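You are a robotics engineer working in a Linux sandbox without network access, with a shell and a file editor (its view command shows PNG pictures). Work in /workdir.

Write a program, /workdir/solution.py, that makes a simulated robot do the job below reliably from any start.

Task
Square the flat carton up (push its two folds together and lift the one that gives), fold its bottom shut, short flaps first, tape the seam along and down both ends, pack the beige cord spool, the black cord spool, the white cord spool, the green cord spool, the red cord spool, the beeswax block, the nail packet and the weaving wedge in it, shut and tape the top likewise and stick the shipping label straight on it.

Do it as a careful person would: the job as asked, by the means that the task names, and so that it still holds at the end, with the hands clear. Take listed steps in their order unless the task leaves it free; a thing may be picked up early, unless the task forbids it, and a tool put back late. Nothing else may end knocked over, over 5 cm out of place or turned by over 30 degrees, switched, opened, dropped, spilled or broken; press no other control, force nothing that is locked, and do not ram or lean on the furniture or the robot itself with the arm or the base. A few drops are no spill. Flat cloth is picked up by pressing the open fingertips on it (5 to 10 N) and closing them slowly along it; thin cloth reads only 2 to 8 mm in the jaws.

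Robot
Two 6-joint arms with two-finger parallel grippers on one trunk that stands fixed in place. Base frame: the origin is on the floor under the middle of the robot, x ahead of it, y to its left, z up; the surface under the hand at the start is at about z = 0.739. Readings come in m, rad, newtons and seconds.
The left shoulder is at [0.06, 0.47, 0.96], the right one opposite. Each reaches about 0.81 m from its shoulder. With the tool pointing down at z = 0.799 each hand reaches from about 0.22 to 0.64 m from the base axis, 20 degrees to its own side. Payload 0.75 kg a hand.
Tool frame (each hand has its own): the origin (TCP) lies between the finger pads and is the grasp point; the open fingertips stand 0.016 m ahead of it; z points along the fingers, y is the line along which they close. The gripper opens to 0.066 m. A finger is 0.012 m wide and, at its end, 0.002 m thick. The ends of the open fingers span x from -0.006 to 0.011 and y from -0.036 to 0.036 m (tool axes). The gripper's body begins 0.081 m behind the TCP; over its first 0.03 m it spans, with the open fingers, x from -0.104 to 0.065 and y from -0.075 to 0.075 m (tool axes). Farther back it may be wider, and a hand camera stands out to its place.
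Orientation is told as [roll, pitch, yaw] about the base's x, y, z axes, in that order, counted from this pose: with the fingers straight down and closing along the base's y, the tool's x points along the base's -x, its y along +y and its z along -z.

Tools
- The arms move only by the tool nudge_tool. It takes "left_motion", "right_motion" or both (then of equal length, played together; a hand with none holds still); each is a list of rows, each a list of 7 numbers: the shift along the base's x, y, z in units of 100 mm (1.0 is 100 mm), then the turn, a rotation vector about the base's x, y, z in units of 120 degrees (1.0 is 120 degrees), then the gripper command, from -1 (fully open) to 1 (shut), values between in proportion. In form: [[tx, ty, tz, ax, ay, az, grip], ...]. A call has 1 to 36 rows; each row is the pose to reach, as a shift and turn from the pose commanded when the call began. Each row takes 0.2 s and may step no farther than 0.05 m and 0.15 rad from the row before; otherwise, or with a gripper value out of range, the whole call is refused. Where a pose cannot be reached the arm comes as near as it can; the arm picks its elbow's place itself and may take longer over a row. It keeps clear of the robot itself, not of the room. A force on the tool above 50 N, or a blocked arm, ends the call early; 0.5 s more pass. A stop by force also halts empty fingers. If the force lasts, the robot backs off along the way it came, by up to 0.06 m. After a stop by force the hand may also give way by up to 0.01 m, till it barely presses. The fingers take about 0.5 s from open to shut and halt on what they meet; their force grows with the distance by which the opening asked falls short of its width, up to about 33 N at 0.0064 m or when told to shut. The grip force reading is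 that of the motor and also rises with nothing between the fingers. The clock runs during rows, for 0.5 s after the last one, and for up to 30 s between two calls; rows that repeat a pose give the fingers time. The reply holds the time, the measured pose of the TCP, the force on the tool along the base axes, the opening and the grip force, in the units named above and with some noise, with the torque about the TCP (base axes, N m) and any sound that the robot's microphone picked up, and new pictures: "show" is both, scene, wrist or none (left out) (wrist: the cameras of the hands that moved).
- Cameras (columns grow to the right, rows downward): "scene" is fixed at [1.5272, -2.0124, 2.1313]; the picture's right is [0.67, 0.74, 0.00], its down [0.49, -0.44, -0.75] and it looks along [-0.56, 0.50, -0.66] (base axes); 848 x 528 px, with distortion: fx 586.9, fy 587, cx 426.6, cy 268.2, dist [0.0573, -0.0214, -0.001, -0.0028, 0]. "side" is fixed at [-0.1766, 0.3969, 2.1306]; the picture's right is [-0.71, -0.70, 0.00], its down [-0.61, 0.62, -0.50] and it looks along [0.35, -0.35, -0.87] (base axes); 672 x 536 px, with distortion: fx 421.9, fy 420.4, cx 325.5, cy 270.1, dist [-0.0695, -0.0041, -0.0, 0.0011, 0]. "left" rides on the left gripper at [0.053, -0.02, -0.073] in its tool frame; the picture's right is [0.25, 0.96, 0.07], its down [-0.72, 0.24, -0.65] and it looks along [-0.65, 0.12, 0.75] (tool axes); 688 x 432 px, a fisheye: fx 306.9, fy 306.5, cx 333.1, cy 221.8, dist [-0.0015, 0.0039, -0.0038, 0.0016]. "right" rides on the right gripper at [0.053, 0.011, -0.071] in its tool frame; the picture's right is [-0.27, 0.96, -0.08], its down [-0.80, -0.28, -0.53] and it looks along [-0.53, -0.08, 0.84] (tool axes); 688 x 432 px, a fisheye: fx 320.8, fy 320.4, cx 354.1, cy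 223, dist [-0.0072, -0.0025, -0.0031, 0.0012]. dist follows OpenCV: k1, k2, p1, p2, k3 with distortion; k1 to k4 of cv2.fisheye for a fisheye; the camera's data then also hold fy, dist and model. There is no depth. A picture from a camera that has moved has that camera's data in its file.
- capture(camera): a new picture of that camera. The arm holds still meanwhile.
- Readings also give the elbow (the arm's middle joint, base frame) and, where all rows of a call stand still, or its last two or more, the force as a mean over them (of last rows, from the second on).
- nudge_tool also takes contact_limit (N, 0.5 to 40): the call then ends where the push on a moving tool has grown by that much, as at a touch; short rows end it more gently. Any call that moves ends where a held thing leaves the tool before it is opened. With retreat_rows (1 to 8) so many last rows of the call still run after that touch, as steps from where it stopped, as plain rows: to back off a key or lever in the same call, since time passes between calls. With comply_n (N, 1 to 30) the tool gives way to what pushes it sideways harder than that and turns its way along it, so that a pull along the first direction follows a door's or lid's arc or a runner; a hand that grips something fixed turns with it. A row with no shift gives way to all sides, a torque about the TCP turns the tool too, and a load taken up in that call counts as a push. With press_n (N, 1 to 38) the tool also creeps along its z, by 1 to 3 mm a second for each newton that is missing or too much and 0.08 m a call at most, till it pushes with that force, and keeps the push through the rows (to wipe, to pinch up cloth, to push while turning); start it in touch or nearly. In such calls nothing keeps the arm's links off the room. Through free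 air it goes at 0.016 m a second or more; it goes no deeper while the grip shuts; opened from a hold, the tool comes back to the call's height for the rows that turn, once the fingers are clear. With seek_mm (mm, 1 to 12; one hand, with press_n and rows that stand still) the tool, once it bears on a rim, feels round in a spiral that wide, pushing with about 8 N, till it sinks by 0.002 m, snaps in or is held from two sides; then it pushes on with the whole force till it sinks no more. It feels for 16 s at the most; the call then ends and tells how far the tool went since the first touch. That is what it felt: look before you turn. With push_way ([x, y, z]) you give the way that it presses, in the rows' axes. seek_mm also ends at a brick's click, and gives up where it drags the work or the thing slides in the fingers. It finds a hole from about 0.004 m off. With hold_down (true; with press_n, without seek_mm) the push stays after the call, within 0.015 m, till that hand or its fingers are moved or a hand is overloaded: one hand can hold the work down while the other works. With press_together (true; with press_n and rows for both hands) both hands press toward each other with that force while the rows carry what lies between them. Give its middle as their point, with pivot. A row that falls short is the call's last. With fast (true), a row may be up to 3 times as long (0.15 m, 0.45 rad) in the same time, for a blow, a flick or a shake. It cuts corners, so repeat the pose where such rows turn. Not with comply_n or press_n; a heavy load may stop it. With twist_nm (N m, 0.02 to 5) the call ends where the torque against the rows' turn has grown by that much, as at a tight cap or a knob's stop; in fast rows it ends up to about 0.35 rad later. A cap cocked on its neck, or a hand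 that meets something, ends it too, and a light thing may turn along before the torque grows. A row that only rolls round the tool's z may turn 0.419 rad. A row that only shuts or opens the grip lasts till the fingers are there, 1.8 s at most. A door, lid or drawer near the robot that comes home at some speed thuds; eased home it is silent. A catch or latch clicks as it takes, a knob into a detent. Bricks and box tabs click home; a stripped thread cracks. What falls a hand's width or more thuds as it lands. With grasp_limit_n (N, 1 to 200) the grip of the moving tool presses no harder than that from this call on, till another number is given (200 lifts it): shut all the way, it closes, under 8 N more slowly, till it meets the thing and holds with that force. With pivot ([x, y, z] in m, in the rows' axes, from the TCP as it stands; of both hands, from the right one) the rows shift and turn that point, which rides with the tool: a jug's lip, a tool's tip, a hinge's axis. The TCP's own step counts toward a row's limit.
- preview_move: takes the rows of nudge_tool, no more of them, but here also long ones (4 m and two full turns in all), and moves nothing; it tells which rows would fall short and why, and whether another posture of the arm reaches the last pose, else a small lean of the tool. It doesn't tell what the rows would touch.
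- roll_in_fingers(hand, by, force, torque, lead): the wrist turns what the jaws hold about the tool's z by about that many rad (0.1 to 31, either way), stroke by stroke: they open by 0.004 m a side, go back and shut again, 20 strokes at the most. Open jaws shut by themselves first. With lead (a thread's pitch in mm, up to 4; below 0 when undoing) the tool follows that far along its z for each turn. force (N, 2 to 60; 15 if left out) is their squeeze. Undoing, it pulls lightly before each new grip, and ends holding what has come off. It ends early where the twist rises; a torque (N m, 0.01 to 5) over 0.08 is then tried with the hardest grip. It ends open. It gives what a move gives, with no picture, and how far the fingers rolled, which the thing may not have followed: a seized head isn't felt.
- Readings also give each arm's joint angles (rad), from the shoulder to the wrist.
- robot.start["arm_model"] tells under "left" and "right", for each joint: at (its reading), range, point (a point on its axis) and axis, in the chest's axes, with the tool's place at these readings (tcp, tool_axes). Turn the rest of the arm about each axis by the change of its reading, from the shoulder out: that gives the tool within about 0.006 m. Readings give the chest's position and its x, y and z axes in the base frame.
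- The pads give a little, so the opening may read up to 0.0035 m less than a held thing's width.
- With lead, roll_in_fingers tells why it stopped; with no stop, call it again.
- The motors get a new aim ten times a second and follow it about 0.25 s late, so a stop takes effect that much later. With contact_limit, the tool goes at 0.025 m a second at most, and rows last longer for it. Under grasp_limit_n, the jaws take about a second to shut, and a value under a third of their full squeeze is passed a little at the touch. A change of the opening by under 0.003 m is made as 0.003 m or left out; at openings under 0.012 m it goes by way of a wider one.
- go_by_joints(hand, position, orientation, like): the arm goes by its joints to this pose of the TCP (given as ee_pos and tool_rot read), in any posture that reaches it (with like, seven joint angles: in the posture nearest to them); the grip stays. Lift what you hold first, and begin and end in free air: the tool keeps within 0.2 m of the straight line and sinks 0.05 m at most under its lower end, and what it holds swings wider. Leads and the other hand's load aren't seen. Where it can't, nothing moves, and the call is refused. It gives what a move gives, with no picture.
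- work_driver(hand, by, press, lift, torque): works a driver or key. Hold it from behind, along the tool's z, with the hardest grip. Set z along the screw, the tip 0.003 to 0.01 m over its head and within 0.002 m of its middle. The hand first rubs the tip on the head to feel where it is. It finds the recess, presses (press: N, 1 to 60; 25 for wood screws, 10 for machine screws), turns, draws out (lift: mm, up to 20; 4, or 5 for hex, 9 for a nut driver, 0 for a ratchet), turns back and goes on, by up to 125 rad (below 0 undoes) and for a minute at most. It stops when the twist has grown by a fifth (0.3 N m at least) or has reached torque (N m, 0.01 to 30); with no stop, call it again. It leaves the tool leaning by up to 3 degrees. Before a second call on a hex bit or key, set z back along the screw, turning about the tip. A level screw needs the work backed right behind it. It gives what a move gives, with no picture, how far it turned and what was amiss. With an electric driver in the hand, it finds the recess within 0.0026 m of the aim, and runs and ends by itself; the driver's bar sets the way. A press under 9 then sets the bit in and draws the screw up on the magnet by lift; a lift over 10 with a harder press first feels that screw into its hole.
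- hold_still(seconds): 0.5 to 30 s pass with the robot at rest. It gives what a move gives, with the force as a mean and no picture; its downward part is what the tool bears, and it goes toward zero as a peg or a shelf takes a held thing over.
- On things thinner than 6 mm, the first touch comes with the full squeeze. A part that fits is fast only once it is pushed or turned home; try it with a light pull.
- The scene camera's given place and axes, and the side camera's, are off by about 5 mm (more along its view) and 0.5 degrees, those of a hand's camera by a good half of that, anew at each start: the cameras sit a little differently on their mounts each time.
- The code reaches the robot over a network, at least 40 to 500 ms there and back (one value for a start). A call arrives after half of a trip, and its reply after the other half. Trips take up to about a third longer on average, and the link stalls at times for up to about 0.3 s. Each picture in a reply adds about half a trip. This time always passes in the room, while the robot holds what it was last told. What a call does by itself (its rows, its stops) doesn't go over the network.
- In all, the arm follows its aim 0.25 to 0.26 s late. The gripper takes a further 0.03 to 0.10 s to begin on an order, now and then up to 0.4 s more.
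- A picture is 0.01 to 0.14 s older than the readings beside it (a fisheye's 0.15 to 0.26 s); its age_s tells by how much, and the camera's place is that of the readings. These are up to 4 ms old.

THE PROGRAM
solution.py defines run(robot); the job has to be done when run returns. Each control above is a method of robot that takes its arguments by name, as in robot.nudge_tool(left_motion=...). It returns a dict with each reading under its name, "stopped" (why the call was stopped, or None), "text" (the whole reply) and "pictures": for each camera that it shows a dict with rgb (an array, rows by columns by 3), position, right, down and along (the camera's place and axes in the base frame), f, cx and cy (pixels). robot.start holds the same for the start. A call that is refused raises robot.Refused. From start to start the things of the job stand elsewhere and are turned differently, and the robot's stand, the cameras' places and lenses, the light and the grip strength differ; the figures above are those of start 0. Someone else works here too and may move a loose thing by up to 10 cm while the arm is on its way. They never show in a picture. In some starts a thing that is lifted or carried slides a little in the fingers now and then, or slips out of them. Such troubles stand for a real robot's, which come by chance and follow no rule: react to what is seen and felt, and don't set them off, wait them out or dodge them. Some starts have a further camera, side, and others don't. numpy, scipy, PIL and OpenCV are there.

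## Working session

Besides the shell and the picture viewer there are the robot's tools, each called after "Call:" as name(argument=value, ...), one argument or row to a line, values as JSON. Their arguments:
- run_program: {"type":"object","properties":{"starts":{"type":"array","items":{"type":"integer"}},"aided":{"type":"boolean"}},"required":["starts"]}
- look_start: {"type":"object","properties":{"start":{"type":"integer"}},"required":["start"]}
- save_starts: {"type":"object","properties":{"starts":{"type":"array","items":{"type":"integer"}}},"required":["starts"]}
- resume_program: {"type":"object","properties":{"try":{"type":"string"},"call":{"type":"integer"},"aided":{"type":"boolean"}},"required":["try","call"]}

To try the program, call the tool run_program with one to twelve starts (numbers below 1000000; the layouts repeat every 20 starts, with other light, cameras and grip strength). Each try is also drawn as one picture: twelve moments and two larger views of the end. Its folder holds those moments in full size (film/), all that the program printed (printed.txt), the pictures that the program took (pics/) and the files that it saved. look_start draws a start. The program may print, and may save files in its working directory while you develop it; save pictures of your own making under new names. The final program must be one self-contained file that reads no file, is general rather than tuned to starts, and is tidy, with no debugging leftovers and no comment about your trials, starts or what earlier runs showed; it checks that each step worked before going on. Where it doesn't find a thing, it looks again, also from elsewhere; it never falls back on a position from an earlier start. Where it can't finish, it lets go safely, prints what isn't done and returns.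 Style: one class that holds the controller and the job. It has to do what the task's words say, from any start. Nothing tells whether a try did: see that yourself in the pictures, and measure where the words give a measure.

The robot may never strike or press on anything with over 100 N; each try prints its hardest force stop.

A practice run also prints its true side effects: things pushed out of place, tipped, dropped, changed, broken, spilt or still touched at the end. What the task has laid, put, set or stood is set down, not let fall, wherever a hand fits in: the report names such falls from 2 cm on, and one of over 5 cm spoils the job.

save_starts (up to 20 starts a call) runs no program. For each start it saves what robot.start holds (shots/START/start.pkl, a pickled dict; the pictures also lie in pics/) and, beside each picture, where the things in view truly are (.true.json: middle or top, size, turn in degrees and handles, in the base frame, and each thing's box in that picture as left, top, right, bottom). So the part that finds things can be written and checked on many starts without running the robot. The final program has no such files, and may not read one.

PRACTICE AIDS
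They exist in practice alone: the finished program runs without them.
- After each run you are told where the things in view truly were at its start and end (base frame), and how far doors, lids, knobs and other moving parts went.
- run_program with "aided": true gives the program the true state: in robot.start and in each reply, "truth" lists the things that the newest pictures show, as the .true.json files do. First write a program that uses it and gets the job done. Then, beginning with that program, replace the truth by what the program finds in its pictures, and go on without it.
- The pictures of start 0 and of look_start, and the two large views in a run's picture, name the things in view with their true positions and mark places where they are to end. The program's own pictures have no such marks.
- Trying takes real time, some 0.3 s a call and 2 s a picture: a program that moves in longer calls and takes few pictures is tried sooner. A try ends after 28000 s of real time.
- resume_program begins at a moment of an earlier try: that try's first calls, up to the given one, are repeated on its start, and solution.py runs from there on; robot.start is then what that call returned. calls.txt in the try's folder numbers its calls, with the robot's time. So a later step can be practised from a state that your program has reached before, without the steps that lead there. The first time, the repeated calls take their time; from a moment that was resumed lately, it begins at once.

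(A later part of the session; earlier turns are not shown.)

```bash
cd /workdir && cat dev/src/00_head.py dev/src/10_arm.py
```

```text
"""Square up a flat carton, tape its bottom, pack it, tape its top and label it."""
from collections import namedtuple
from contextlib import suppress
from itertools import product

import cv2
import numpy as np
from scipy.interpolate import interp1d
from scipy.ndimage import map_coordinates
from scipy.optimize import least_squares
from scipy.spatial.transform import Rotation

X, Y, Z = np.eye(3)
DOWN = np.diag([-1.0, 1.0, -1.0])
HANDS = ("left", "right")
SIDE = {"left": 1, "right": -1}

# The arms: link lengths, the upper arm's crank, and the joints' stiffness, sag and friction lag.
JOINTS = [0, 1, 3, 4, 5, 6]
UPPER_ARM, FOREARM, HAND, CRANK = 0.306, 0.3, 0.2, 0.1958
STIFFNESS = np.array([78, 230, 280, 56, 130, 30.0])
SAG = np.array([0, 0.0155, 0.0087, 0, 0, 0])
LAG = np.array([0.0026, 0.012, 0.008, 0.004, 0.0055, 0.003])
OPEN = 0.066
TIP, PAD = np.array([0.003, 0, 0.015]), np.array([0.003, 0, 0.008])
CAMERA_CORNERS = np.array([[x, y, z] for x, z in ((0.066, -0.068), (-0.104, -0.096)) for y in (-0.04, 0, 0.025)])

# The carton: half its inner length and width, its board, and its flaps.
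HALF_LONG, HALF_SHORT, BOARD, FLAP = 0.12, 0.085, 0.0037, 0.086
WALL, HINGE_STEP = 0.101, 0.0045

# The tape gun in the axes of the hand that holds it.
ROLLER, ROLLER_RADIUS = np.array([-0.183, -0.0375, 0]), 0.012
GUN_NOSE, GUN_LOAD = np.array([-0.181, -0.048, 0.03]), (4.5, np.array([-0.065, 0.01, 0]))

# Where the goods go: along and across the seam, the good that bears this one, and the hand's lean between the flaps.
SLOTS = {"beige cord spool": (-0.08, -0.039, None, -36), "black cord spool": (-0.08, 0.039, None, -36),
         "white cord spool": (0.086, -0.039, None, 27), "green cord spool": (0.086, 0.039, None, 27),
         "red cord spool": (0.02, 0.04, None, 0), "beeswax block": (-0.035, 0.005, None, -18),
         "nail packet": (0.003, -0.04, None, -7), "weaving wedge": (0.002, -0.041, "nail packet", -7)}

# A way point: the tool's point `at` comes to `point`, and pushes there with the force `push`.
Step = namedtuple("Step", "point R at gap push", defaults=(TIP, None, 0 * Z))
Good = namedtuple("Good", "name foot azimuth length width height")


class Trouble(Exception):
    """A step of the job did not work."""


def unit(v):
    v = np.asarray(v, float)
    return v / np.linalg.norm(v, axis=-1, keepdims=True)


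def norm(v):
    return np.linalg.norm(v, axis=-1)


def exp_rot(w):
    return cv2.Rodrigues(np.asarray(w, float))[0]


def log_rot(R):
    return Rotation.from_matrix(R).as_rotvec()


def rot(axis, degrees):
    return exp_rot(unit(axis) * np.radians(degrees))


def tool_axes(z, y):
    """Tool axes with the fingers along z, closing as nearly along y as they can."""
    z = unit(z)
    y = unit(y - z * np.dot(y, z))
    return np.stack([np.cross(y, z), y, z], 1)


def heading(azimuth):
    return rot(Z, azimuth) @ X


def pointing(azimuth, pitch, roll=0):
    """Tool axes with the fingers toward azimuth and pitch degrees down; with no roll the camera is underneath."""
    return rot(Z, azimuth) @ rot(Y, 90 + pitch) @ rot(Z, roll)


def fingertip(side, gap=OPEN):
    return TIP + side * (gap / 2 + 0.001) * Y


class Box(namedtuple("Box", "rim azimuth")):
    """The standing carton: the middle of its upper hinges, and the direction of its seam."""

    @property
    def s(self):
        return heading(self.azimuth)

    @property
    def n(self):
        return heading(self.azimuth - 90)

    def point(self, along=0.0, across=0.0, up=0.0):
        return self.rim + along * self.s + across * self.n + up * Z

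    def on_flap(self, side, angle, radius, lift=0.004):
        """A point over the flap of the wall that faces `side`, with the flap folded in by `angle`."""
        hinge = self.rim + (HALF_LONG * side - HINGE_STEP * Z if abs(side @ self.s) > 0.5 else HALF_SHORT * side)
        return hinge + rot(np.cross(side, Z), angle) @ (radius * Z + lift * side)


class CartonPacker:
    def __init__(self, robot):
        self.robot = robot
        self.reading = robot.start
        self.set_up_arms(robot.start)

    # ------------------------------------------------------------------ kinematics

    def set_up_arms(self, start):
        model = start["arm_model"]
        self.shoulder = {h: np.array(model[h]["point"][1]) + start["chest position"] for h in HANDS}
        self.range = {h: np.array(model[h]["range"])[JOINTS] for h in HANDS}
        self.offset = {h: np.zeros(6) for h in HANDS}
        self.aim = {h: self.joints(h) for h in HANDS}
        self.sent = dict(self.aim)
        self.trim = {h: np.zeros(6) for h in HANDS}
        self.lead = {h: np.zeros(6) for h in HANDS}
        self.push = {h: 0 * Z for h in HANDS}
        self.at = {h: TIP for h in HANDS}
        self.gap = {h: OPEN for h in HANDS}
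        self.load = {h: (0.0, 0 * Z) for h in HANDS}

    def joints(self, hand):
        return np.array(self.reading[hand + "_joint angles"])[JOINTS] + self.offset[hand]

    def chain(self, hand, q):
        """TCP, tool axes, and a point on and the direction of each joint's axis."""
        mirror = -SIDE[hand]
        waist = exp_rot(mirror * q[0] * Z)
        forearm = waist @ exp_rot((q[1] + q[2]) * Y) @ exp_rot(mirror * q[3] * Z)
        R = forearm @ exp_rot(q[4] * Y) @ exp_rot(mirror * q[5] * Z)
        shoulder = self.shoulder[hand]
        elbow = shoulder + UPPER_ARM * waist @ [np.sin(q[1] + CRANK), 0, np.cos(q[1] + CRANK)]
        wrist = elbow + FOREARM * forearm[:, 2]
        axes = [mirror * Z, waist[:, 1], waist[:, 1], mirror * forearm[:, 2], forearm[:, 1], mirror * R[:, 2]]
        return wrist + HAND * R[:, 2], R, np.array([shoulder, shoulder, elbow, wrist, wrist, wrist]), np.array(axes)

    def solve(self, hand, p, R, bend):
        """Joint angles for a pose with the wrist bent the given way, or None."""
        mirror = -SIDE[hand]
        d = p - HAND * R[:, 2] - self.shoulder[hand]
        span = norm(d)
        if not 0.1 < span < UPPER_ARM + FOREARM - 0.005:
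            return None
        turn = np.arctan2(d[1], d[0])
        slope = np.arccos(d[2] / span)
        upper = slope - np.arccos((UPPER_ARM ** 2 + span ** 2 - FOREARM ** 2) / (2 * UPPER_ARM * span))
        fore = slope + np.arccos((FOREARM ** 2 + span ** 2 - UPPER_ARM ** 2) / (2 * FOREARM * span))
        W = (exp_rot(turn * Z) @ exp_rot(fore * Y)).T @ R
        q = np.array([mirror * turn, upper - CRANK, fore - upper + CRANK,
                      mirror * np.arctan2(bend * W[1, 2], bend * W[0, 2]), bend * np.arccos(min(W[2, 2], 1)),
                      mirror * np.arctan2(bend * W[2, 1], -bend * W[2, 0])])
        low, high = self.range[hand].T + self.offset[hand]
        return q if np.all((low + 0.02 < q) & (q < high - 0.02)) else None

    def pose(self, hand):
        return self.chain(hand, self.joints(hand))[:2]

    def here(self, hand, shift=0 * Z, **changes):
        """The step that the hand was last sent to, shifted."""
        p, R = self.chain(hand, self.aim[hand])[:2]
        return Step(p + R @ self.at[hand] + shift, R, self.at[hand])._replace(**changes)

    def nearest(self, hand, p, R, q):
        """The joint angles for a pose that lie nearest to q."""
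        found = [x for x in (self.solve(hand, p, R, bend) for bend in (1, -1)) if x is not None]
        if not found:
            raise Trouble(f"the {hand} arm cannot reach {np.round(p, 3)}")
        return min(found, key=lambda x: np.abs(x - q).max())

    def line(self, hand, q, step):
        """Joint angles along the straight way from q to a step; past a straight wrist, by the joints."""
        p, R = self.chain(hand, q)[:2]
        start, turn, way = p + R @ step.at, log_rot(step.R @ R.T), [q]
        for k in np.linspace(0, 1, self.rows_needed(hand, q, step, 0.1, 0.5) + 1)[1:]:
            turned = exp_rot(k * turn) @ R
            way.append(self.nearest(hand, start + k * (step.point - start) - turned @ step.at, turned, way[-1]))
        way, end = np.array(way), self.nearest(hand, step.point - step.R @ step.at, step.R, q)
        if np.abs(way[:, 4]).min() < 0.2 and np.abs(end - q)[3:].max() < 1.8:
            return np.array([q, end])
        if np.abs(np.diff(way, axis=0)).max() > 0.8:
            raise Trouble(f"the {hand} wrist cannot follow the way to {np.round(step.point, 3)}")
        return way

    def rows_needed(self, hand, q, step, speed, spin):
        p, R = self.chain(hand, q)[:2]
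        return int(max(norm(step.point - p - R @ step.at) / (0.2 * speed), norm(step.point - step.R @ step.at - p) / 0.03,
                       norm(log_rot(step.R @ R.T)) / (0.2 * spin)) + 1)

    def posture(self, hand, steps):
        """Joint angles for the first step from which the arm follows all the others with the least travel."""
        found = []
        for bend in (1, -1):
            way = [self.aim[hand], self.solve(hand, steps[0].point - steps[0].R @ steps[0].at, steps[0].R, bend)]
            if way[1] is None:
                continue
            try:
                for step in steps[1:]:
                    way.extend(self.line(hand, way[-1], step))
            except Trouble:
                continue
            found.append((np.abs(np.diff(way[1:], axis=0)).sum() + 0.5 * np.abs(way[1] - way[0]).sum(), way[1]))
        if not found:
            raise Trouble(f"the {hand} arm has no posture for the way from {np.round(steps[0].point, 3)}")
        return min(found, key=lambda choice: choice[0])[1]

    # ------------------------------------------------------------------ motion

    def command(self, hand, q):
        """The pose to ask for, so that the soft joints come to q against friction, load and push."""
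        p, R, points, axes = self.chain(hand, q)
        weight, centre = self.load[hand]
        torque = np.cross(axes, p + R @ self.at[hand] - points) @ self.push[hand]
        torque += np.cross(axes, p + R @ centre - points)[:, 2] * weight
        self.lead[hand] = np.clip(self.lead[hand] + 3 * (q - self.aim[hand]), -LAG, LAG)
        self.aim[hand] = q
        self.sent[hand] = np.clip(q - self.offset[hand] + self.trim[hand] + self.lead[hand] - SAG + torque / STIFFNESS,
                                  *self.range[hand].T)
        return self.chain(hand, self.sent[hand])[:2]

    def play(self, ways, **options):
        """Play rows of (joint angles, gap, push, point of push) for one hand or both."""
        for first in range(0, max(map(len, ways.values())), 36):
            motions = {}
            for hand, way in ways.items():
                p0, R0 = self.chain(hand, self.sent[hand])[:2]
                rows = motions[hand + "_motion"] = []
                for q, self.gap[hand], self.push[hand], self.at[hand] in way[first:first + 36]:
                    p, R = self.command(hand, q)
                    rows.append([*(p - p0) * 10, *log_rot(R @ R0.T) / np.radians(120), 1 - 2 * self.gap[hand] / OPEN])
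            self.reading = self.robot.nudge_tool(**motions, **options)
            if self.reading["stopped"] or "out of reach" in self.reading["text"]:
                for hand in ways:
                    self.aim[hand], self.trim[hand], self.push[hand] = self.joints(hand), np.zeros(6), 0 * Z
                    self.sent[hand] = self.aim[hand] - self.offset[hand]
                raise Trouble(self.reading["stopped"] or "a move fell short")

    def move(self, left=None, right=None, speed=0.05, spin=0.5, hold=0, **options):
        """Straight moves through steps; the hands reach steps of the same number together."""
        steps = {h: s if isinstance(s, list) else [s] for h, s in zip(HANDS, (left, right)) if s is not None}
        ways = {h: [(self.aim[h], self.gap[h], self.push[h], self.at[h])] for h in steps}
        for k in range(max(map(len, steps.values()))):
            goals = {h: s[min(k, len(s) - 1)] for h, s in steps.items()}
            lines = {h: self.line(h, ways[h][-1][0], s) for h, s in goals.items()}
            rows = int(max(max(self.rows_needed(h, lines[h][0], s, speed, spin), norm(s.push - ways[h][-1][2]) / 3 + 1,
                               np.abs(np.diff(lines[h], axis=0)).sum(0).max() / 0.2 + 1) for h, s in goals.items()))
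            for hand, step in goals.items():
                _, gap, push, _ = ways[hand][-1]
                along = interp1d(np.linspace(0, 1, len(lines[hand])), lines[hand], axis=0)
                ways[hand] += [(along(k), gap if step.gap is None else step.gap, push + k * (step.push - push), step.at)
                               for k in np.linspace(0, 1, rows + 1)[1:]]
        self.play({h: way[1:] + way[-1:] * hold for h, way in ways.items()}, **options)

    def hop(self, hand, q):
        """One move by the joints, after which the commanded pose is known exactly."""
        self.trim[hand], self.push[hand] = np.zeros(6), 0 * Z
        p, R = self.command(hand, q)
        self.reading = self.robot.go_by_joints(hand=hand, position=list(p), like=list(np.insert(self.sent[hand], 2, 0)),
                                               orientation=list(Rotation.from_matrix(R @ DOWN).as_euler("xyz")))

    def swing(self, hand, q, pace=1.0):
        """Move all joints evenly to q."""
        start = self.aim[hand]
        self.trim[hand] = np.zeros(6)
        poses = [self.chain(hand, start + k * (q - start)) for k in np.linspace(0, 1, 11)]
        rows = int(10 / pace * max(max(norm(a[0] - b[0]) / 0.035, norm(log_rot(a[1] @ b[1].T)) / 0.11)
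                                   for a, b in zip(poses, poses[1:])) + 1)
        self.play({hand: [(start + k / rows * (q - start), self.gap[hand], 0 * Z, self.at[hand]) for k in range(1, rows + 1)]})

    def ready(self, hand, steps, pace=1.0):
        """Swing through free air to the first of the steps."""
        self.at[hand] = steps[0].at
        if steps[0].gap is not None:
            self.gap[hand] = steps[0].gap
        self.swing(hand, self.posture(hand, steps), pace)

    def settle(self, *hands, within=0.0015):
        """Take out what friction has left between the aim and the joints."""
        for _ in range(4):
            off = [h for h in hands if norm(self.miss(h)) > within]
            if not off:
                return
            for hand in off:
                self.trim[hand] = self.trim[hand] + np.clip(self.aim[hand] - self.joints(hand), -0.03, 0.03)
            self.play({h: [(self.aim[h], self.gap[h], self.push[h], self.at[h])] * 2 for h in off})

    def miss(self, hand):
        """How far the hand's working point is from where it was sent."""
        p, R = self.pose(hand)
        return p + R @ self.at[hand] - self.here(hand).point

    def grip(self, hand, gap, hold=3, **options):
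        self.play({hand: [(self.aim[hand], gap, self.push[hand], self.at[hand])] * hold}, **options)
        return self.reading[hand + "_finger_gap"]
```

```bash
cd /workdir && cat dev/src/40_flaps.py dev/src/50_turn.py dev/src/60_tape.py dev/src/70_pack.py
```

```text
    # ------------------------------------------------------------------ folding the flaps

    def fold_flaps(self, box):
        """Fold both short flaps together, hold them under the left hand, and press the long flaps over them."""
        s, n = box.s, box.n

        def plug(point):
            return Step(point, rot(s, 8) @ rot(n, -20) @ tool_axes(-Z, -s), fingertip(-1), OPEN)

        def backstop(point):
            return Step(point, rot(n, 33) @ tool_axes(-Z, s), fingertip(1), OPEN)

        def near(angle, force=0.0, up=0.0, back=0.0):
            R = pointing(box.azimuth - 55, np.interp(angle, [0, 45, 90], [8, 20, 32]))
            return Step(box.on_flap(-n, angle, FLAP) - 0.075 * s + up * Z, R, np.array([0.0125, 0, back - 0.007]), 0, -force * Z)

        def far(angle, force=0.0, up=0.0):
            R = pointing(box.azimuth - 120, np.interp(angle, [0, 45, 90], [28, 24, 32]))
            return Step(box.on_flap(n, angle, FLAP) + 0.035 * s + up * Z, R, np.array([0.0135, 0, -0.01]), 0,
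                        -force * (Z + 0.3 * (angle < 45) * n))

        angles = range(0, 101, 10)
        left = [plug(box.on_flap(s, 0, 0.15, 0.044)), plug(box.on_flap(s, 0, 0.07, 0.024))]
        left += [plug(box.on_flap(s, angle, 0.07)) for angle in angles] + [plug(box.point(0.016, 0.005, -0.032))]
        right = [backstop(box.on_flap(-s, 0, 0.15, 0.05)), backstop(box.on_flap(-s, 0, 0.06, 0.024))]
        right += [backstop(box.on_flap(-s, angle, np.interp(angle, [30, 90], [0.06, 0.052]))) for angle in angles]
        leave = [plug(box.point(*place)) for place in ((0.024, 0.008, -0.005), (0.032, 0.012, 0.055), (0.07, 0.03, 0.125))]
        self.ready("left", left + leave)
        self.ready("right", right)
        self.move(left=left[1], right=right[1], speed=0.1)
        self.move(left=left[2:], right=right[2:], speed=0.04); self.dbg()
        self.move(right=[backstop(box.point(-0.1, 0, 0.025)), backstop(box.point(-0.14, 0, 0.13))], speed=0.1)

        first = [near(0, up=0.04), near(0, up=0.008)] + [near(angle, 4) for angle in (0, 10, 20, 30, 42)]
        rest = [near(angle, 4) for angle in (50, 60, 70, 80, 86)] + [near(86, 8)]
        release = [near(angle) for angle in (80, 65, 55)] + [near(55, 0, 0.01, 0.04), near(55, 0, 0.06, 0.08)]
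        self.ready("right", first + rest + release)
        self.move(right=first[1:], speed=0.025); self.dbg()
        self.move(left=leave, speed=0.06); self.dbg()
        self.move(right=rest, speed=0.04); self.dbg()

        first = [far(0, up=0.04), far(0, up=0.008)] + [far(angle, 4) for angle in range(0, 51, 10)]
        rest = [far(angle, 5) for angle in (60, 70, 80)] + [far(angle, 1) for angle in (70, 60, 50, 45)] + [far(40, up=0.06)]
        self.ready("left", first + rest)
        self.move(left=first[1:], speed=0.04); self.dbg()
        self.move(right=release, speed=0.04); self.dbg()
        self.move(left=rest, speed=0.04); self.dbg()

    # ------------------------------------------------------------------ turning the carton

    def shove_box(self, box, place, azimuth):
        """Cage two opposite corners between the open fingers and slide the carton to a place."""
        def corner(hand, box, out=0.0, up=0.0):
            sign, toward = SIDE[hand], box.azimuth - 55
            point = box.point(sign * (HALF_LONG - 0.0233), sign * (HALF_SHORT - 0.0153), up - 0.035)
            return Step(point + sign * out * heading(toward), pointing(toward + 90 + 90 * sign, 30), gap=OPEN)

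        goal = np.array([*place, box.rim[2]])
        boxes = [Box(box.rim + k * (goal - box.rim), box.azimuth + k * (azimuth - box.azimuth)) for k in np.linspace(0, 1, 7)]
        ways = {h: [corner(h, box, 0.065, 0.13), corner(h, box, 0.06)] + [corner(h, b) for b in boxes]
                + [corner(h, boxes[-1], 0.05), corner(h, boxes[-1], 0.05, 0.13)] for h in HANDS}
        for hand in HANDS:
            self.ready(hand, ways[hand])
        for part, speed in ((slice(1, 2), 0.15), (slice(2, -1), 0.05), (slice(-1, None), 0.15)):
            self.move(**{h: ways[h][part] for h in HANDS}, speed=speed)

    def clamp(self, centre, azimuth, roll, force, out=0.0):
        """Both end walls pressed: the left hand's two fingertips turn the carton about the right hand's shut tip."""
        s = heading(azimuth)
        reach = (HALF_LONG + BOARD + out) * s
        return (Step(centre + reach, pointing(azimuth + 180, 8, roll), gap=0.05, push=-force * s),
                Step(centre - reach, pointing(18 + 0.8 * azimuth, 8, -90), gap=0, push=force * s))

    def both(self, pairs, **options):
        self.move(left=[p[0] for p in pairs], right=[p[1] for p in pairs], **options)

    def turn_over(self, box, place, azimuth):
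        low, high = box.point(up=-0.085), box.point(up=-0.005)
        goal = np.array([*place, self.table + 0.087])
        before = [self.clamp(high + 0.1 * Z, box.azimuth, 90, 0, 0.04), self.clamp(low, box.azimuth, 90, 0, 0.025)]
        press = [self.clamp(low, box.azimuth, 90, force) for force in (0, 7)]
        turn = [self.clamp(high, box.azimuth, roll, 7) for roll in (80, 40, 0, -40, -80)]
        turn += [self.clamp(goal + up * Z, azimuth, -90, 7) for up in (0.03, 0)]
        after = [self.clamp(goal + up * Z, azimuth, -90, 0, out) for up, out in ((0, 0), (0, 0.03), (0.2, 0.04))]
        for k, hand in enumerate(HANDS):
            self.ready(hand, [pair[k] for pair in before + press + turn + after])
        self.both(before[1:], speed=0.12)
        self.both(press, speed=0.025, hold=2)
        self.both(turn, spin=0.4)
        self.both(after, speed=0.08)

    # ------------------------------------------------------------------ taping

    def gun_steps(self, grasp, azimuth):
        """From the gun lying on its side to the gun on its edge, its nose resting on the table."""
        R = pointing(azimuth, 90)
        nose = grasp + R @ GUN_NOSE
        return [Step(nose, rot(heading(azimuth + 90), 20 * k) @ rot(heading(azimuth), 60 * k) @ R, GUN_NOSE)
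                for k in np.linspace(0, 1, 4)]

    def take_gun(self, grasp, azimuth):
        R = pointing(azimuth, 90)
        down = [Step(grasp + up * Z, R, 0 * Z, 0.05) for up in (0.18, 0.05, 0)]
        roll = self.gun_steps(grasp, azimuth)
        up = [roll[-1]._replace(point=roll[-1].point + 0.2 * Z)]
        self.ready("right", down + roll + up)
        self.move(right=down[1], speed=0.15)
        self.move(right=down[2])
        self.grip("right", 0, hold=5)
        self.load["right"] = GUN_LOAD
        self.move(right=roll, spin=0.35)
        self.move(right=up, speed=0.1)

    def seam_hold(self, box, up, force):
        return Step(box.point(0.045, 0, BOARD + up), pointing(box.azimuth + 180, 50), gap=OPEN, push=-force * Z)

    def side_hold(self, box, up, force, across=0.062):
        return Step(box.point(0.03, across, BOARD + up), pointing(box.azimuth + 90, 45), gap=OPEN, push=-force * Z)

    def roller(self, box, along, up, lean, forward=0.0, down=0.0):
        return Step(box.point(along, 0, BOARD + up), pointing(box.azimuth - 90, 0, 180 - lean), ROLLER, 0, forward * box.s - down * Z)

    def return_gun(self, grasp, azimuth):
        roll = self.gun_steps(grasp, azimuth)[::-1]
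        self.ready("right", [roll[0]._replace(point=roll[0].point + 0.2 * Z)] + roll, 0.7)
        self.move(right=roll[0], speed=0.1)
        self.move(right=roll, spin=0.35)
        self.load["right"] = (0.0, 0 * Z)
        self.grip("right", 0.05)
        self.move(right=self.here("right", 0.2 * Z), speed=0.12)

    def heard(self, sound):
        return self.reading["text"].partition("heard:")[2].partition("\n")[0].count(sound)

    def tape(self, box, grasp, azimuth):
        def roller(*place, **push):
            return self.roller(box, *place, **push)

        def side(up, force=0.0, forward=0.0, across=0.06):
            return Step(box.point(0.03, across, BOARD + up), pointing(box.azimuth + 90, 45), gap=OPEN, push=forward * box.s - force * Z)

        wall, top = HALF_LONG + BOARD + ROLLER_RADIUS, ROLLER_RADIUS
        hold = [self.seam_hold(box, up, force) for up, force in ((0.1, 0), (0.04, 2), (0, 14))]
        change = [self.seam_hold(box, 0.03, 0), side(0.03), side(0, 16)]
        approach = [roller(-wall - 0.03, 0.05, 10), roller(-wall - 0.02, -0.045, 0)]
        first_wall = [roller(-wall, -0.045, 0, 8), roller(-wall, -0.004, 3, 8, -2), roller(-wall, top, 8, 2.5, -1)]
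        first_part = [roller(-0.124, top + 0.002, 10), roller(-0.124, top, 10, 0, 7), roller(-0.05, top, 10, 1, 7)]
        second_part = [roller(0.04, top, 20, 1, 7), roller(0.12, top, 50, 1, 7)]
        corner = [roller(wall + 0.006, top, 56), roller(wall + 0.006, -0.012, 56)]
        last_wall = [roller(wall, -0.012, 56, -11), roller(wall, -0.042, 56, -11, 1)]
        self.ready("left", hold + change)
        self.move(left=hold[1:]); self.dbg()
        self.take_gun(grasp, azimuth); self.cap('right'); self.gun()
        self.ready("right", approach + first_wall + first_part + second_part + corner + last_wall, 0.7)
        self.move(right=approach[1]); self.gun()
        self.move(right=first_wall + first_part, speed=0.025); self.dbg()
        self.move(left=change, speed=0.08)
        self.move(right=second_part + corner, speed=0.035); self.dbg()
        self.move(right=last_wall, left=side(0, 16, 5), speed=0.02, hold=2); self.dbg()
        for lean in range(46, 20, -5):
            self.move(right=roller(wall, -0.042, lean, -10), spin=0.2)
            if self.heard("snap"):
                break
        self.move(right=[roller(wall + 0.004, -0.042, 45), roller(wall + 0.03, -0.03, 45), roller(wall + 0.03, 0.06, 25)],
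                  left=side(0, 8), speed=0.08); self.dbg()
        self.move(right=roller(0, 0.1, 10), left=[side(0.02), side(0.1, across=0.15)], speed=0.12); self.gun()
        self.return_gun(grasp, azimuth)

    # ------------------------------------------------------------------ packing

    def clearance(self, points, goods):
        """The least distance from any of the points to any of the goods."""
        least = 1.0
        for good in goods:
            local = np.abs((points - good.foot) @ rot(Z, good.azimuth))
            if "spool" in good.name:
                local[:, :2] = np.c_[norm(local[:, :2]), 0 * local[:, 0]]
            least = min(least, norm(np.maximum(local - [good.length / 2, good.width / 2, good.height], 0)).min())
        return least

    def grasp_steps(self, good, others, height, lean):
        """The way to a good that leaves the hand most room, leaning about as it will in the carton."""
        point, gap = good.foot + height * Z, min(OPEN, good.width + 0.02)
        outward = unit((point - self.shoulder["left"]) * [1, 1, 0])
        fingers = [[x, side * (gap / 2 + 0.003 + 0.38 * back), 0.015 - back]
                   for side in (1, -1) for back in (0, 0.02, 0.04) for x in (0.01 + 0.3 * back, -0.005 - 0.5 * back)]
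        choices = []
        for turn, reach, share in product(range(0, 360, 15 if "spool" in good.name else 180), range(0, 33, 8), (0.8, 0.4, 0)):
            R = rot(np.cross(outward, Z), reach) @ rot(Z, good.azimuth + turn) @ rot(Y, share * lean) @ DOWN
            steps = [Step(point + up * Z, R, PAD, gap) for up in (0.1, 0.04, 0)]
            angles = [self.solve("left", step.point - R @ PAD, R, 1) for step in steps]
            if all(q is not None and q[4] > 0.3 and q[2] > 0.75 and abs(q[5]) < 2.8 for q in angles):
                room = self.clearance(point + (np.r_[fingers, CAMERA_CORNERS] - PAD) @ R.T, others)
                choices.append((min(room, 0.012) - 0.0004 * reach + 0.0003 * share * abs(lean) - 0.001 * abs(angles[0][5]), steps))
        if not choices:
            raise Trouble(f"the {good.name} is out of reach")
        return max(choices, key=lambda choice: choice[0])[1]

    def slot(self, box, name, height, share=1.0):
        """The hand over a good's place, leaning so that its body stays midway between the flaps."""
        along, across, _, lean = SLOTS[name]
        R = rot(box.s, -590 * across * share / np.cos(np.radians(0.8 * lean))) @ rot(box.n, lean * share) @ tool_axes(-Z, box.n)
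        return Step(box.point(along * share, across * share, height - box.rim[2]), R, PAD)

    def pack(self, good, others, box, floor):
        height = good.height - 0.017 if "spool" in good.name else max(0.01, good.height - 0.013)
        grasp = self.grasp_steps(good, others, height, SLOTS[good.name][3])
        bottom = floor + height + 4 * abs(SLOTS[good.name][1]) * good.width
        above = self.slot(box, good.name, box.rim[2] + FLAP + 0.06, 0.6)
        down = [self.slot(box, good.name, bottom + up) for up in (0.1, 0.02, 0)]
        between = above._replace(point=box.point(0.17, 0.03, FLAP + 0.07))
        self.ready("left", grasp)
        self.move(left=grasp[1], speed=0.1)
        self.move(left=grasp[2])
        self.grip("left", 0, hold=6, grasp_limit_n=20 if "spool" in good.name else 12)
        self.move(left=grasp[0]._replace(gap=None), speed=0.08)
        self.ready("left", [between, above] + down)
        self.move(left=[above, down[0]], speed=0.12)
        self.move(left=down[1], speed=0.06)
        self.move(left=down[2]._replace(push=-2 * Z), speed=0.03, hold=1)
        self.say("left")
        self.grip("left", min(OPEN, good.width + 0.008))
        self.move(left=[down[0], above, between], speed=0.12)
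```

```bash
cd /workdir && cat dev/base3.py dev/f16.py dev/mk3.sh dev/l.sh dev/fm.sh dev/dry3.py
```

```text
import pickle, os, time, sys, copy
np.set_printoptions(precision=3,suppress=True,linewidth=200)
LOG=open('log.txt','w',buffering=1)
def log(*a): print(*a,file=LOG)
STATE={}; PICS=[]
class Link:
    def __init__(s,r,b): s.r=r; s.b=b; s.start=r.start; s.Refused=getattr(r,'Refused',Trouble)
    def __getattr__(s,name):
        def f(**k):
            b=s.b; o=getattr(s.r,name)(**k); b.n+=1
            if 'truth' in o: b.T={t['name'].replace('flat carton ',''):t for t in o['truth'] or []}
            if name=='capture':
                c=k['camera']; PICS.append((c,{k:v for k,v in b.reading.items() if k!='pictures'},o))
            else:
                b.reading=o
                for l in o['text'].split('\n'):
                    if l and not l.startswith(('left_','right_','time','chest','left joints allow','right joints allow','stops so far')): log('   TEXT #%d:'%b.n,l)
            b.keep(); return o
        return f
class B(CartonPacker):
    def __init__(s,robot):
        s.n=0; s.dry=getattr(robot,'dry',0) is True; s.st=int(os.getcwd().split('start')[-1].split('_')[0])
        S=robot.start
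        if 'arm_model' not in S:
            S['arm_model']=pickle.load(open(f'/workdir/shots/{s.st%20}/start.pkl','rb'))['arm_model']
        if 'left_joint angles' not in S: S.update({k:v for k,v in pickle.load(open(f'/workdir/shots/{s.st%20}/start.pkl','rb')).items() if k not in S})
        s.T={t['name'].replace('flat carton ',''):t for t in S.get('truth') or []}
        super().__init__(Link(robot,s))
    def calib(s):
        C=pickle.load(open('/workdir/dev/calib.pkl','rb'))[s.st]; s.offset={h:C[h][:6] for h in HANDS}; s.F=C['F']; s.table=s.F[0][2]
        s.aim={h:s.joints(h) for h in HANDS}
    def keep(s): STATE[s.n]=copy.deepcopy({k:v for k,v in s.__dict__.items() if k not in('robot','reading','dry','views')}|{'reading':{k:v for k,v in s.reading.items() if k!='pictures'}})
    def resume(s,run,n):
        d=pickle.load(open(f'/workdir/runs/{run}/state.pkl','rb'))[n]
        if 'off' in d:
            d['offset']=d.pop('off'); d['load']={h:(d['w'][h],d['com']) for h in HANDS}; d['table']=d['F'][0][2]
        s.__dict__.update(d)
    def say(s,*hs):
        for h in hs:
            p,R=s.pose(h); log('#%d'%s.n,h[0],'t%.0f'%s.reading['time'],p+R@s.at[h],'e',(s.miss(h)*1000).round().astype(int),np.degrees(log_rot(R@s.here(h).R.T)).round(1),'F',np.round(s.reading[h+'_wrist_force']).astype(int),'gap%.0f'%(s.reading[h+'_finger_gap']*1000),'q',s.joints(h).round(1))
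    def mv(s,**k): s.move(**k); s.say(*[h for h in HANDS if h in k]); s.truth()
    def cap(s,*cs):
        for c in cs:
            if not s.dry: s.robot.capture(camera=c)
    def truth(s):
        T=s.T; c=T.get('flat carton',{}); i=T.get('inside',{})
        log('   TRUTH',c.get('tilt'),i.get('top'),i.get('yaw'),' '.join('%s=%.0f'%(n[0]+n.split()[1][0].upper(),t['now']) for n,t in T.items() if 'now' in t and abs(t['now'])>.5))
        for k,t in T.items():
            if 'tape' in k and 'gun' not in k: log('   ',t)
    def gun(s):
        g=s.T.get('red tape gun')
        if g:
            p,R=s.pose('right'); log('   GUN',g['centre'],g['yaw'],g['tilt'],'in tool c',R.T@(g['centre']-p),'h',*[R.T@(np.array(h)-p) for h in g.get('handles',[])])
def run(robot):
    b=B(robot)
    try: exp(b); log('END',b.n)
    except Exception as e:
        import traceback; log('FAIL #%d'%b.n,[(f.name,f.lineno) for f in traceback.extract_tb(e.__traceback__)][1:],repr(e)[:300])
    finally:
        if not b.dry:
            pickle.dump(STATE,open('state.pkl','wb')); pickle.dump((PICS,[]),open('log.pkl','wb'))
            for i,(c,_,o) in enumerate(PICS): cv2.imwrite('c%02d_%s.png'%(i,c),o['pictures'][c]['rgb'][...,::-1])
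def _dbg(s):
    T=s.T; i=T.get('inside',{}); I=lambda v:(v*1000).round().astype(int)
    log('#%d L%d'%(s.n,sys._getframe(1).f_lineno),'l',I(s.miss('left')),'r',I(s.miss('right')),T.get('flat carton',{}).get('tilt'),i.get('top'),i.get('yaw'),' '.join(sorted('%s=%.0f'%(n[0]+n.split()[1][0].upper(),t['now']) for n,t in T.items() if 'now' in t and abs(t['now'])>.5 and abs(t['now']-90)>.6)))
B.dbg=_dbg
def tbox(b,h,dry):
    b.cap('scene')
    if b.dry: return Box(np.array([*dry[:2],b.table+h]),dry[2])
    i=b.T['inside']; b.truth(); return Box(np.array([*i['top'][:2],b.table+h]),(i['yaw']-60)%180+60)
def tgoods(b):
    import json,glob; T={}
    for f in glob.glob(f'/workdir/shots/{b.st}/pics/*.true.json'):
        for t in json.load(open(f))['things']: T[t['name']]=t
    return [Good(n,np.array([*T[n]['centre'][:2],b.table]),T[n]['yaw'],*T[n]['size']) for n in SLOTS]
def inbox(b):
    if 'inside' not in b.T: return
    i=b.T['inside']; box=Box(np.array([*i['top'][:2],b.table]),(i['yaw']-60)%180+60)
    log('  ',i['top'][:2],i['yaw'],*['%s(%d,%d,%d;%d)'%(n[:3],*(np.array([box.s,box.n,Z])@(b.T[n]['centre']-box.rim)*1000),b.T[n]['tilt']) for n in SLOTS if n in b.T and b.T[n]['centre'][1]<.2])
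def exp(b):
    b.resume('055_start0',117); box=Box(np.array([.367,.051,b.table+.1047]),116)
    b.fold_flaps(box); box=tbox(b,.1047,(.367,.051,116))
    b.shove_box(box,(.39,-.05),175); box=tbox(b,.1047,(.39,-.05,176))
    b.tape(box,np.array([.324,-.429,b.table+.03])+.05*heading(6.5),6.5); b.cap('scene','side')
cd /workdir; cat dev/src/[0-8]*.py dev/base3.py dev/$1.py > solution.py; python3 dev/dry3.py $2
# usage: l.sh [nlines] [cols] [start]
cd /workdir; rm -f /tmp/m.png; n=$(ls -d runs/*|sort|tail -1|cut -d_ -f1); D=$(ls -d ${n}_start${3:-*})
for d in $D; do echo $d; cut -c1-${W:-200} $d/log.txt | grep -v '^  cap' | uniq | tail -${1:-60}; done
python3 - ${2:-3} $D <<'P'
import sys,glob,cv2,numpy as np,pickle
I=[]
for d in sys.argv[2:]:
  for i,(c,o,r) in enumerate(pickle.load(open(d+'/log.pkl','rb'))[0]):
    p=r['pictures'][c]; im=p['rgb'][...,::-1]
    if c in('side','scene'):
        e=np.array([.4,0,.88])-p['position']; z=e@p['along']; x,y=p['cx']+p['f']*(e@p['right'])/z,p['cy']+p['f']*(e@p['down'])/z; w=p['f']*.36/z
        im=im[max(0,int(y-w*.75)):int(y+w*.75),max(0,int(x-w)):int(x+w)]
    im=cv2.resize(im,(400,300),interpolation=cv2.INTER_CUBIC)
    cv2.putText(im,'%s %d'%(d.split('_')[-1],i),(3,13),0,.45,(0,255,255),1); I.append(im)
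if not I: I=[np.zeros((8,8,3),np.uint8)]
n=min(int(sys.argv[1]),len(I))
while len(I)%n: I.append(I[0]*0)
cv2.imwrite('/tmp/m.png',np.vstack([np.hstack(I[i:i+n]) for i in range(0,len(I),n)]))
P
# zoomed film of last run: fm.sh [start]
cd /workdir; n=$(ls -d runs/*|sort|tail -1|cut -d_ -f1); python3 - $(ls -d ${n}_start${1:-*}|head -1) <<'P'
import sys,glob,cv2,numpy as np,pickle
d=sys.argv[1]; st=int(d.split('start')[1]); p=pickle.load(open(f'shots/{st%20}/start.pkl','rb'))['pictures']['scene']
try: p=pickle.load(open(d+'/scene.pkl','rb'))
except Exception: pass
e=np.array([.4,0,.88])-p['position']; z=e@p['along']; x,y=p['cx']+p['f']*(e@p['right'])/z,p['cy']+p['f']*(e@p['down'])/z; w=p['f']*.42/z; I=[]
for f in sorted(glob.glob(d+'/film/[01]*.png'))[:12]:
    im=cv2.imread(f); k=im.shape[1]/p['rgb'].shape[1]; im=cv2.resize(im[max(0,int(k*(y-w*.75))):int(k*(y+w*.75)),max(0,int(k*(x-w))):int(k*(x+w))],(320,240),interpolation=cv2.INTER_CUBIC); cv2.putText(im,f.split('_')[-1][:-4],(3,13),0,.45,(0,255,255),1); I.append(im)
while len(I)%4: I.append(I[0]*0)
cv2.imwrite('/tmp/m.png',np.vstack([np.hstack(I[i:i+4]) for i in range(0,len(I),4)]))
P
import sys,os,pickle
st=sys.argv[1] if len(sys.argv)>1 else '0'
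os.makedirs(f'/tmp/dry_start{st}',exist_ok=True); os.chdir(f'/tmp/dry_start{st}')
G={}; exec(compile(open('/workdir/solution.py').read(),'solution.py','exec'),G); np=G['np']; BB=[]
class R:
    dry=True; start=pickle.load(open(f'/workdir/shots/{st}/start.pkl','rb'))
    def o(s,**k):
        b=BB[0]; o=dict(s.start); o['text']=''; o['stopped']=None; o.pop('truth',0)
        for h in('left','right'):
            o[h+'_joint angles']=np.insert(b.aim[h]-b.offset[h],2,0)
            if h+'_motion' in k:
                r=np.r_[np.zeros((1,7)),k[h+'_motion']]; Rs=[G['exp_rot'](x[3:6]*np.radians(120)) for x in r]
                assert np.linalg.norm(np.diff(r[:,:3],axis=0),axis=1).max()<.5 and max(np.linalg.norm(G['log_rot'](a@c.T)) for a,c in zip(Rs,Rs[1:]))<.15,'row too long'
        return o
    nudge_tool=go_by_joints=hold_still=o
e=G['exp']
def exp(b): BB.append(b); e(b)
G['exp']=exp; G['run'](R()); print('dry',open('log.txt').read().split('\n')[-2])
```

Call:
resume_program(
  try="055_start0",
  call=117,
  aided=true,
)

```text
start 0: the program ran to its end; ended at 498 s after 34 calls; force stops 0; side effects: mo carton left is still touched; mo carton front top is still touched; mo gun is still touched; picture: runs/059_start0/film.png
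truly, at the start (base frame, m): flat carton middle [0.435, 0.1, 0.741], turned -93.0 degrees; beige cord spool middle [0.423, 0.411, 0.761], turned -72.0 degrees; flat carton inside top [0.39, 0.102, 0.828], turned -93.0 degrees; black cord spool middle [0.318, 0.325, 0.761], turned -52.0 degrees; white cord spool middle [0.34, 0.416, 0.761], turned 34.0 degrees; green cord spool middle [0.618, 0.433, 0.761], turned 58.0 degrees; red cord spool middle [0.554, 0.403, 0.761], turned 98.0 degrees; beeswax block middle [0.501, 0.32, 0.751], turned -81.0 degrees; nail packet middle [0.411, 0.338, 0.755], turned -13.0 degrees; weaving wedge middle [0.619, 0.325, 0.749], turned -83.0 degrees; shipping label middle [0.565, -0.292, 0.814], turned -93.0 degrees; flat carton back bottom flap middle [0.332, -0.065, 0.751], turned to 0.0 degrees (shut 90.0, open 0.0); flat carton front bottom flap middle [0.341, 0.105, 0.741], turned to 0.0 degrees (shut 90.0, open 0.0); flat carton left bottom flap middle [0.347, 0.14, 0.748], turned to 0.0 degrees (shut 90.0, open 0.0); flat carton back wall middle [0.426, -0.07, 0.751], turned to 178.0 degrees (shut 90.0, open 0.0); flat carton left wall middle [0.436, 0.135, 0.748], turned to 2.0 degrees (shut 90.0, open 0.0)
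truly, at the end (base frame, m): flat carton middle [0.353, 0.019, 0.795], turned -22.0 degrees; beige cord spool middle [0.423, 0.411, 0.761], turned -72.0 degrees; flat carton inside top [0.319, -0.067, 0.764], turned -22.0 degrees; black cord spool middle [0.318, 0.325, 0.761], turned -52.0 degrees; white cord spool middle [0.34, 0.416, 0.761], turned 34.0 degrees; green cord spool middle [0.618, 0.433, 0.761], turned 58.0 degrees; red cord spool middle [0.554, 0.403, 0.761], turned 98.0 degrees; beeswax block middle [0.501, 0.32, 0.751], turned -81.0 degrees; nail packet middle [0.411, 0.338, 0.755], turned -13.0 degrees; weaving wedge middle [0.619, 0.325, 0.749], turned -83.0 degrees; shipping label middle [0.577, -0.311, 0.814], turned -89.0 degrees; flat carton front top flap middle [0.361, 0.048, 0.882], turned to -21.9 degrees (shut 90.0, open 0.0); red tape gun middle [0.483, -0.068, 0.989], turned -7.0 degrees; flat carton right top flap middle [0.394, -0.083, 0.86], turned to 87.3 degrees (shut 90.0, open 0.0); flat carton back top flap middle [0.301, -0.099, 0.896], turned to 46.4 degrees (shut 90.0, open 0.0); flat carton left top flap middle [0.249, -0.023, 0.854], turned to 86.7 degrees (shut 90.0, open 0.0)
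truly, parts that move: flat carton back bottom flap turns from 90 (shut) to 0 (open) degrees: 0 at the start, 0 to 0 on the way, 0 at the end; flat carton front bottom flap turns from 90 (shut) to 0 (open) degrees: 0 at the start, 0 to 90 on the way, 90 at the end; flat carton left bottom flap turns from 90 (shut) to 0 (open) degrees: 0 at the start, 0 to 89.7 on the way, 89.7 at the end; flat carton back wall turns from 90 (shut) to 0 (open) degrees: 178 at the start, 90.4 to 178 on the way, 90.4 at the end; flat carton left wall turns from 90 (shut) to 0 (open) degrees: 2 at the start, 2 to 89.6 on the way, 89.6 at the end; flat carton left top flap turns from 90 (shut) to 0 (open) degrees: 1.1 at the start, 1.1 to 100.9 on the way, 86.7 at the end; flat carton right top flap turns from 90 (shut) to 0 (open) degrees: 0 at the start, 0 to 94.9 on the way, 87.3 at the end; flat carton back top flap turns from 90 (shut) to 0 (open) degrees: 0.4 at the start, 0.4 to 85.1 on the way, 46.4 at the end
```

```bash
cd /workdir && sh dev/l.sh; sh dev/fm.sh
```

```text
runs/059_start0
#121 L337 l [ 1 -1  1] r [ 5 -2  1] 90 [0.365, 0.053, 0.747] -64.0 lT=94 rT=95
#124 L344 l [3 0 1] r [2 2 3] 90 [0.367, 0.054, 0.747] -64.0 bT=34 lT=94 rT=94
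#125 L345 l [ 0 -1 -2] r [1 3 3] 90 [0.365, 0.056, 0.747] -64.0 bT=33 lT=85 rT=86
#126 L346 l [ 0 -1 -2] r [ 1 -2 -6] 90 [0.358, 0.049, 0.747] -65.0 bT=85
#128 L351 l [0 1 0] r [ 1 -2 -7] 90 [0.357, 0.049, 0.747] -64.0 bT=85 fT=47
#129 L352 l [-1  0  0] r [ 1 -1  0] 90 [0.357, 0.048, 0.747] -64.0 bT=49 fT=47 lT=87 rT=88
#130 L353 l [ 0  0 -1] r [ 0 -1  0] 90 [0.346, 0.042, 0.747] -64.0 bT=47 fT=34 lT=87 rT=87
   TRUTH 90 [0.346, 0.042, 0.747] -64.0 fT=34 lT=87 bT=47 rT=87 rW=90
   TRUTH 90 [0.39, -0.051, 0.747] -5.0 fT=33 bT=47 rT=87 lT=87 rW=90
#139 L458 l [ -2   5 -11] r [ 1 -3 -6] 90 [0.399, -0.097, 0.747] 1.0 fT=36 lT=98
   GUN [0.459, -0.453, 1.049] 7.0 62 in tool c [-0.049  0.02   0.004] h [0.045 0.004 0.002]
   GUN [0.6, -0.062, 0.945] 166.0 90 in tool c [-0.042  0.017  0.007] h [0.052 0.003 0.005]
#150 L462 l [-11   0 -13] r [ 30 -21 -11] 90 [0.387, -0.105, 0.747] -3.0 fT=39 lT=101
   TEXT #151: stopped in row 23 (left hand): the arm was blocked (hand on something outside); the commanded pose is now the measured one
FAIL #151 [('exp', 615), ('tape', 463), ('move', 263), ('play', 247)] Trouble('stopped in row 23 (left hand): the arm was blocked (hand on something outside); the commanded pose is now the measured on
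```

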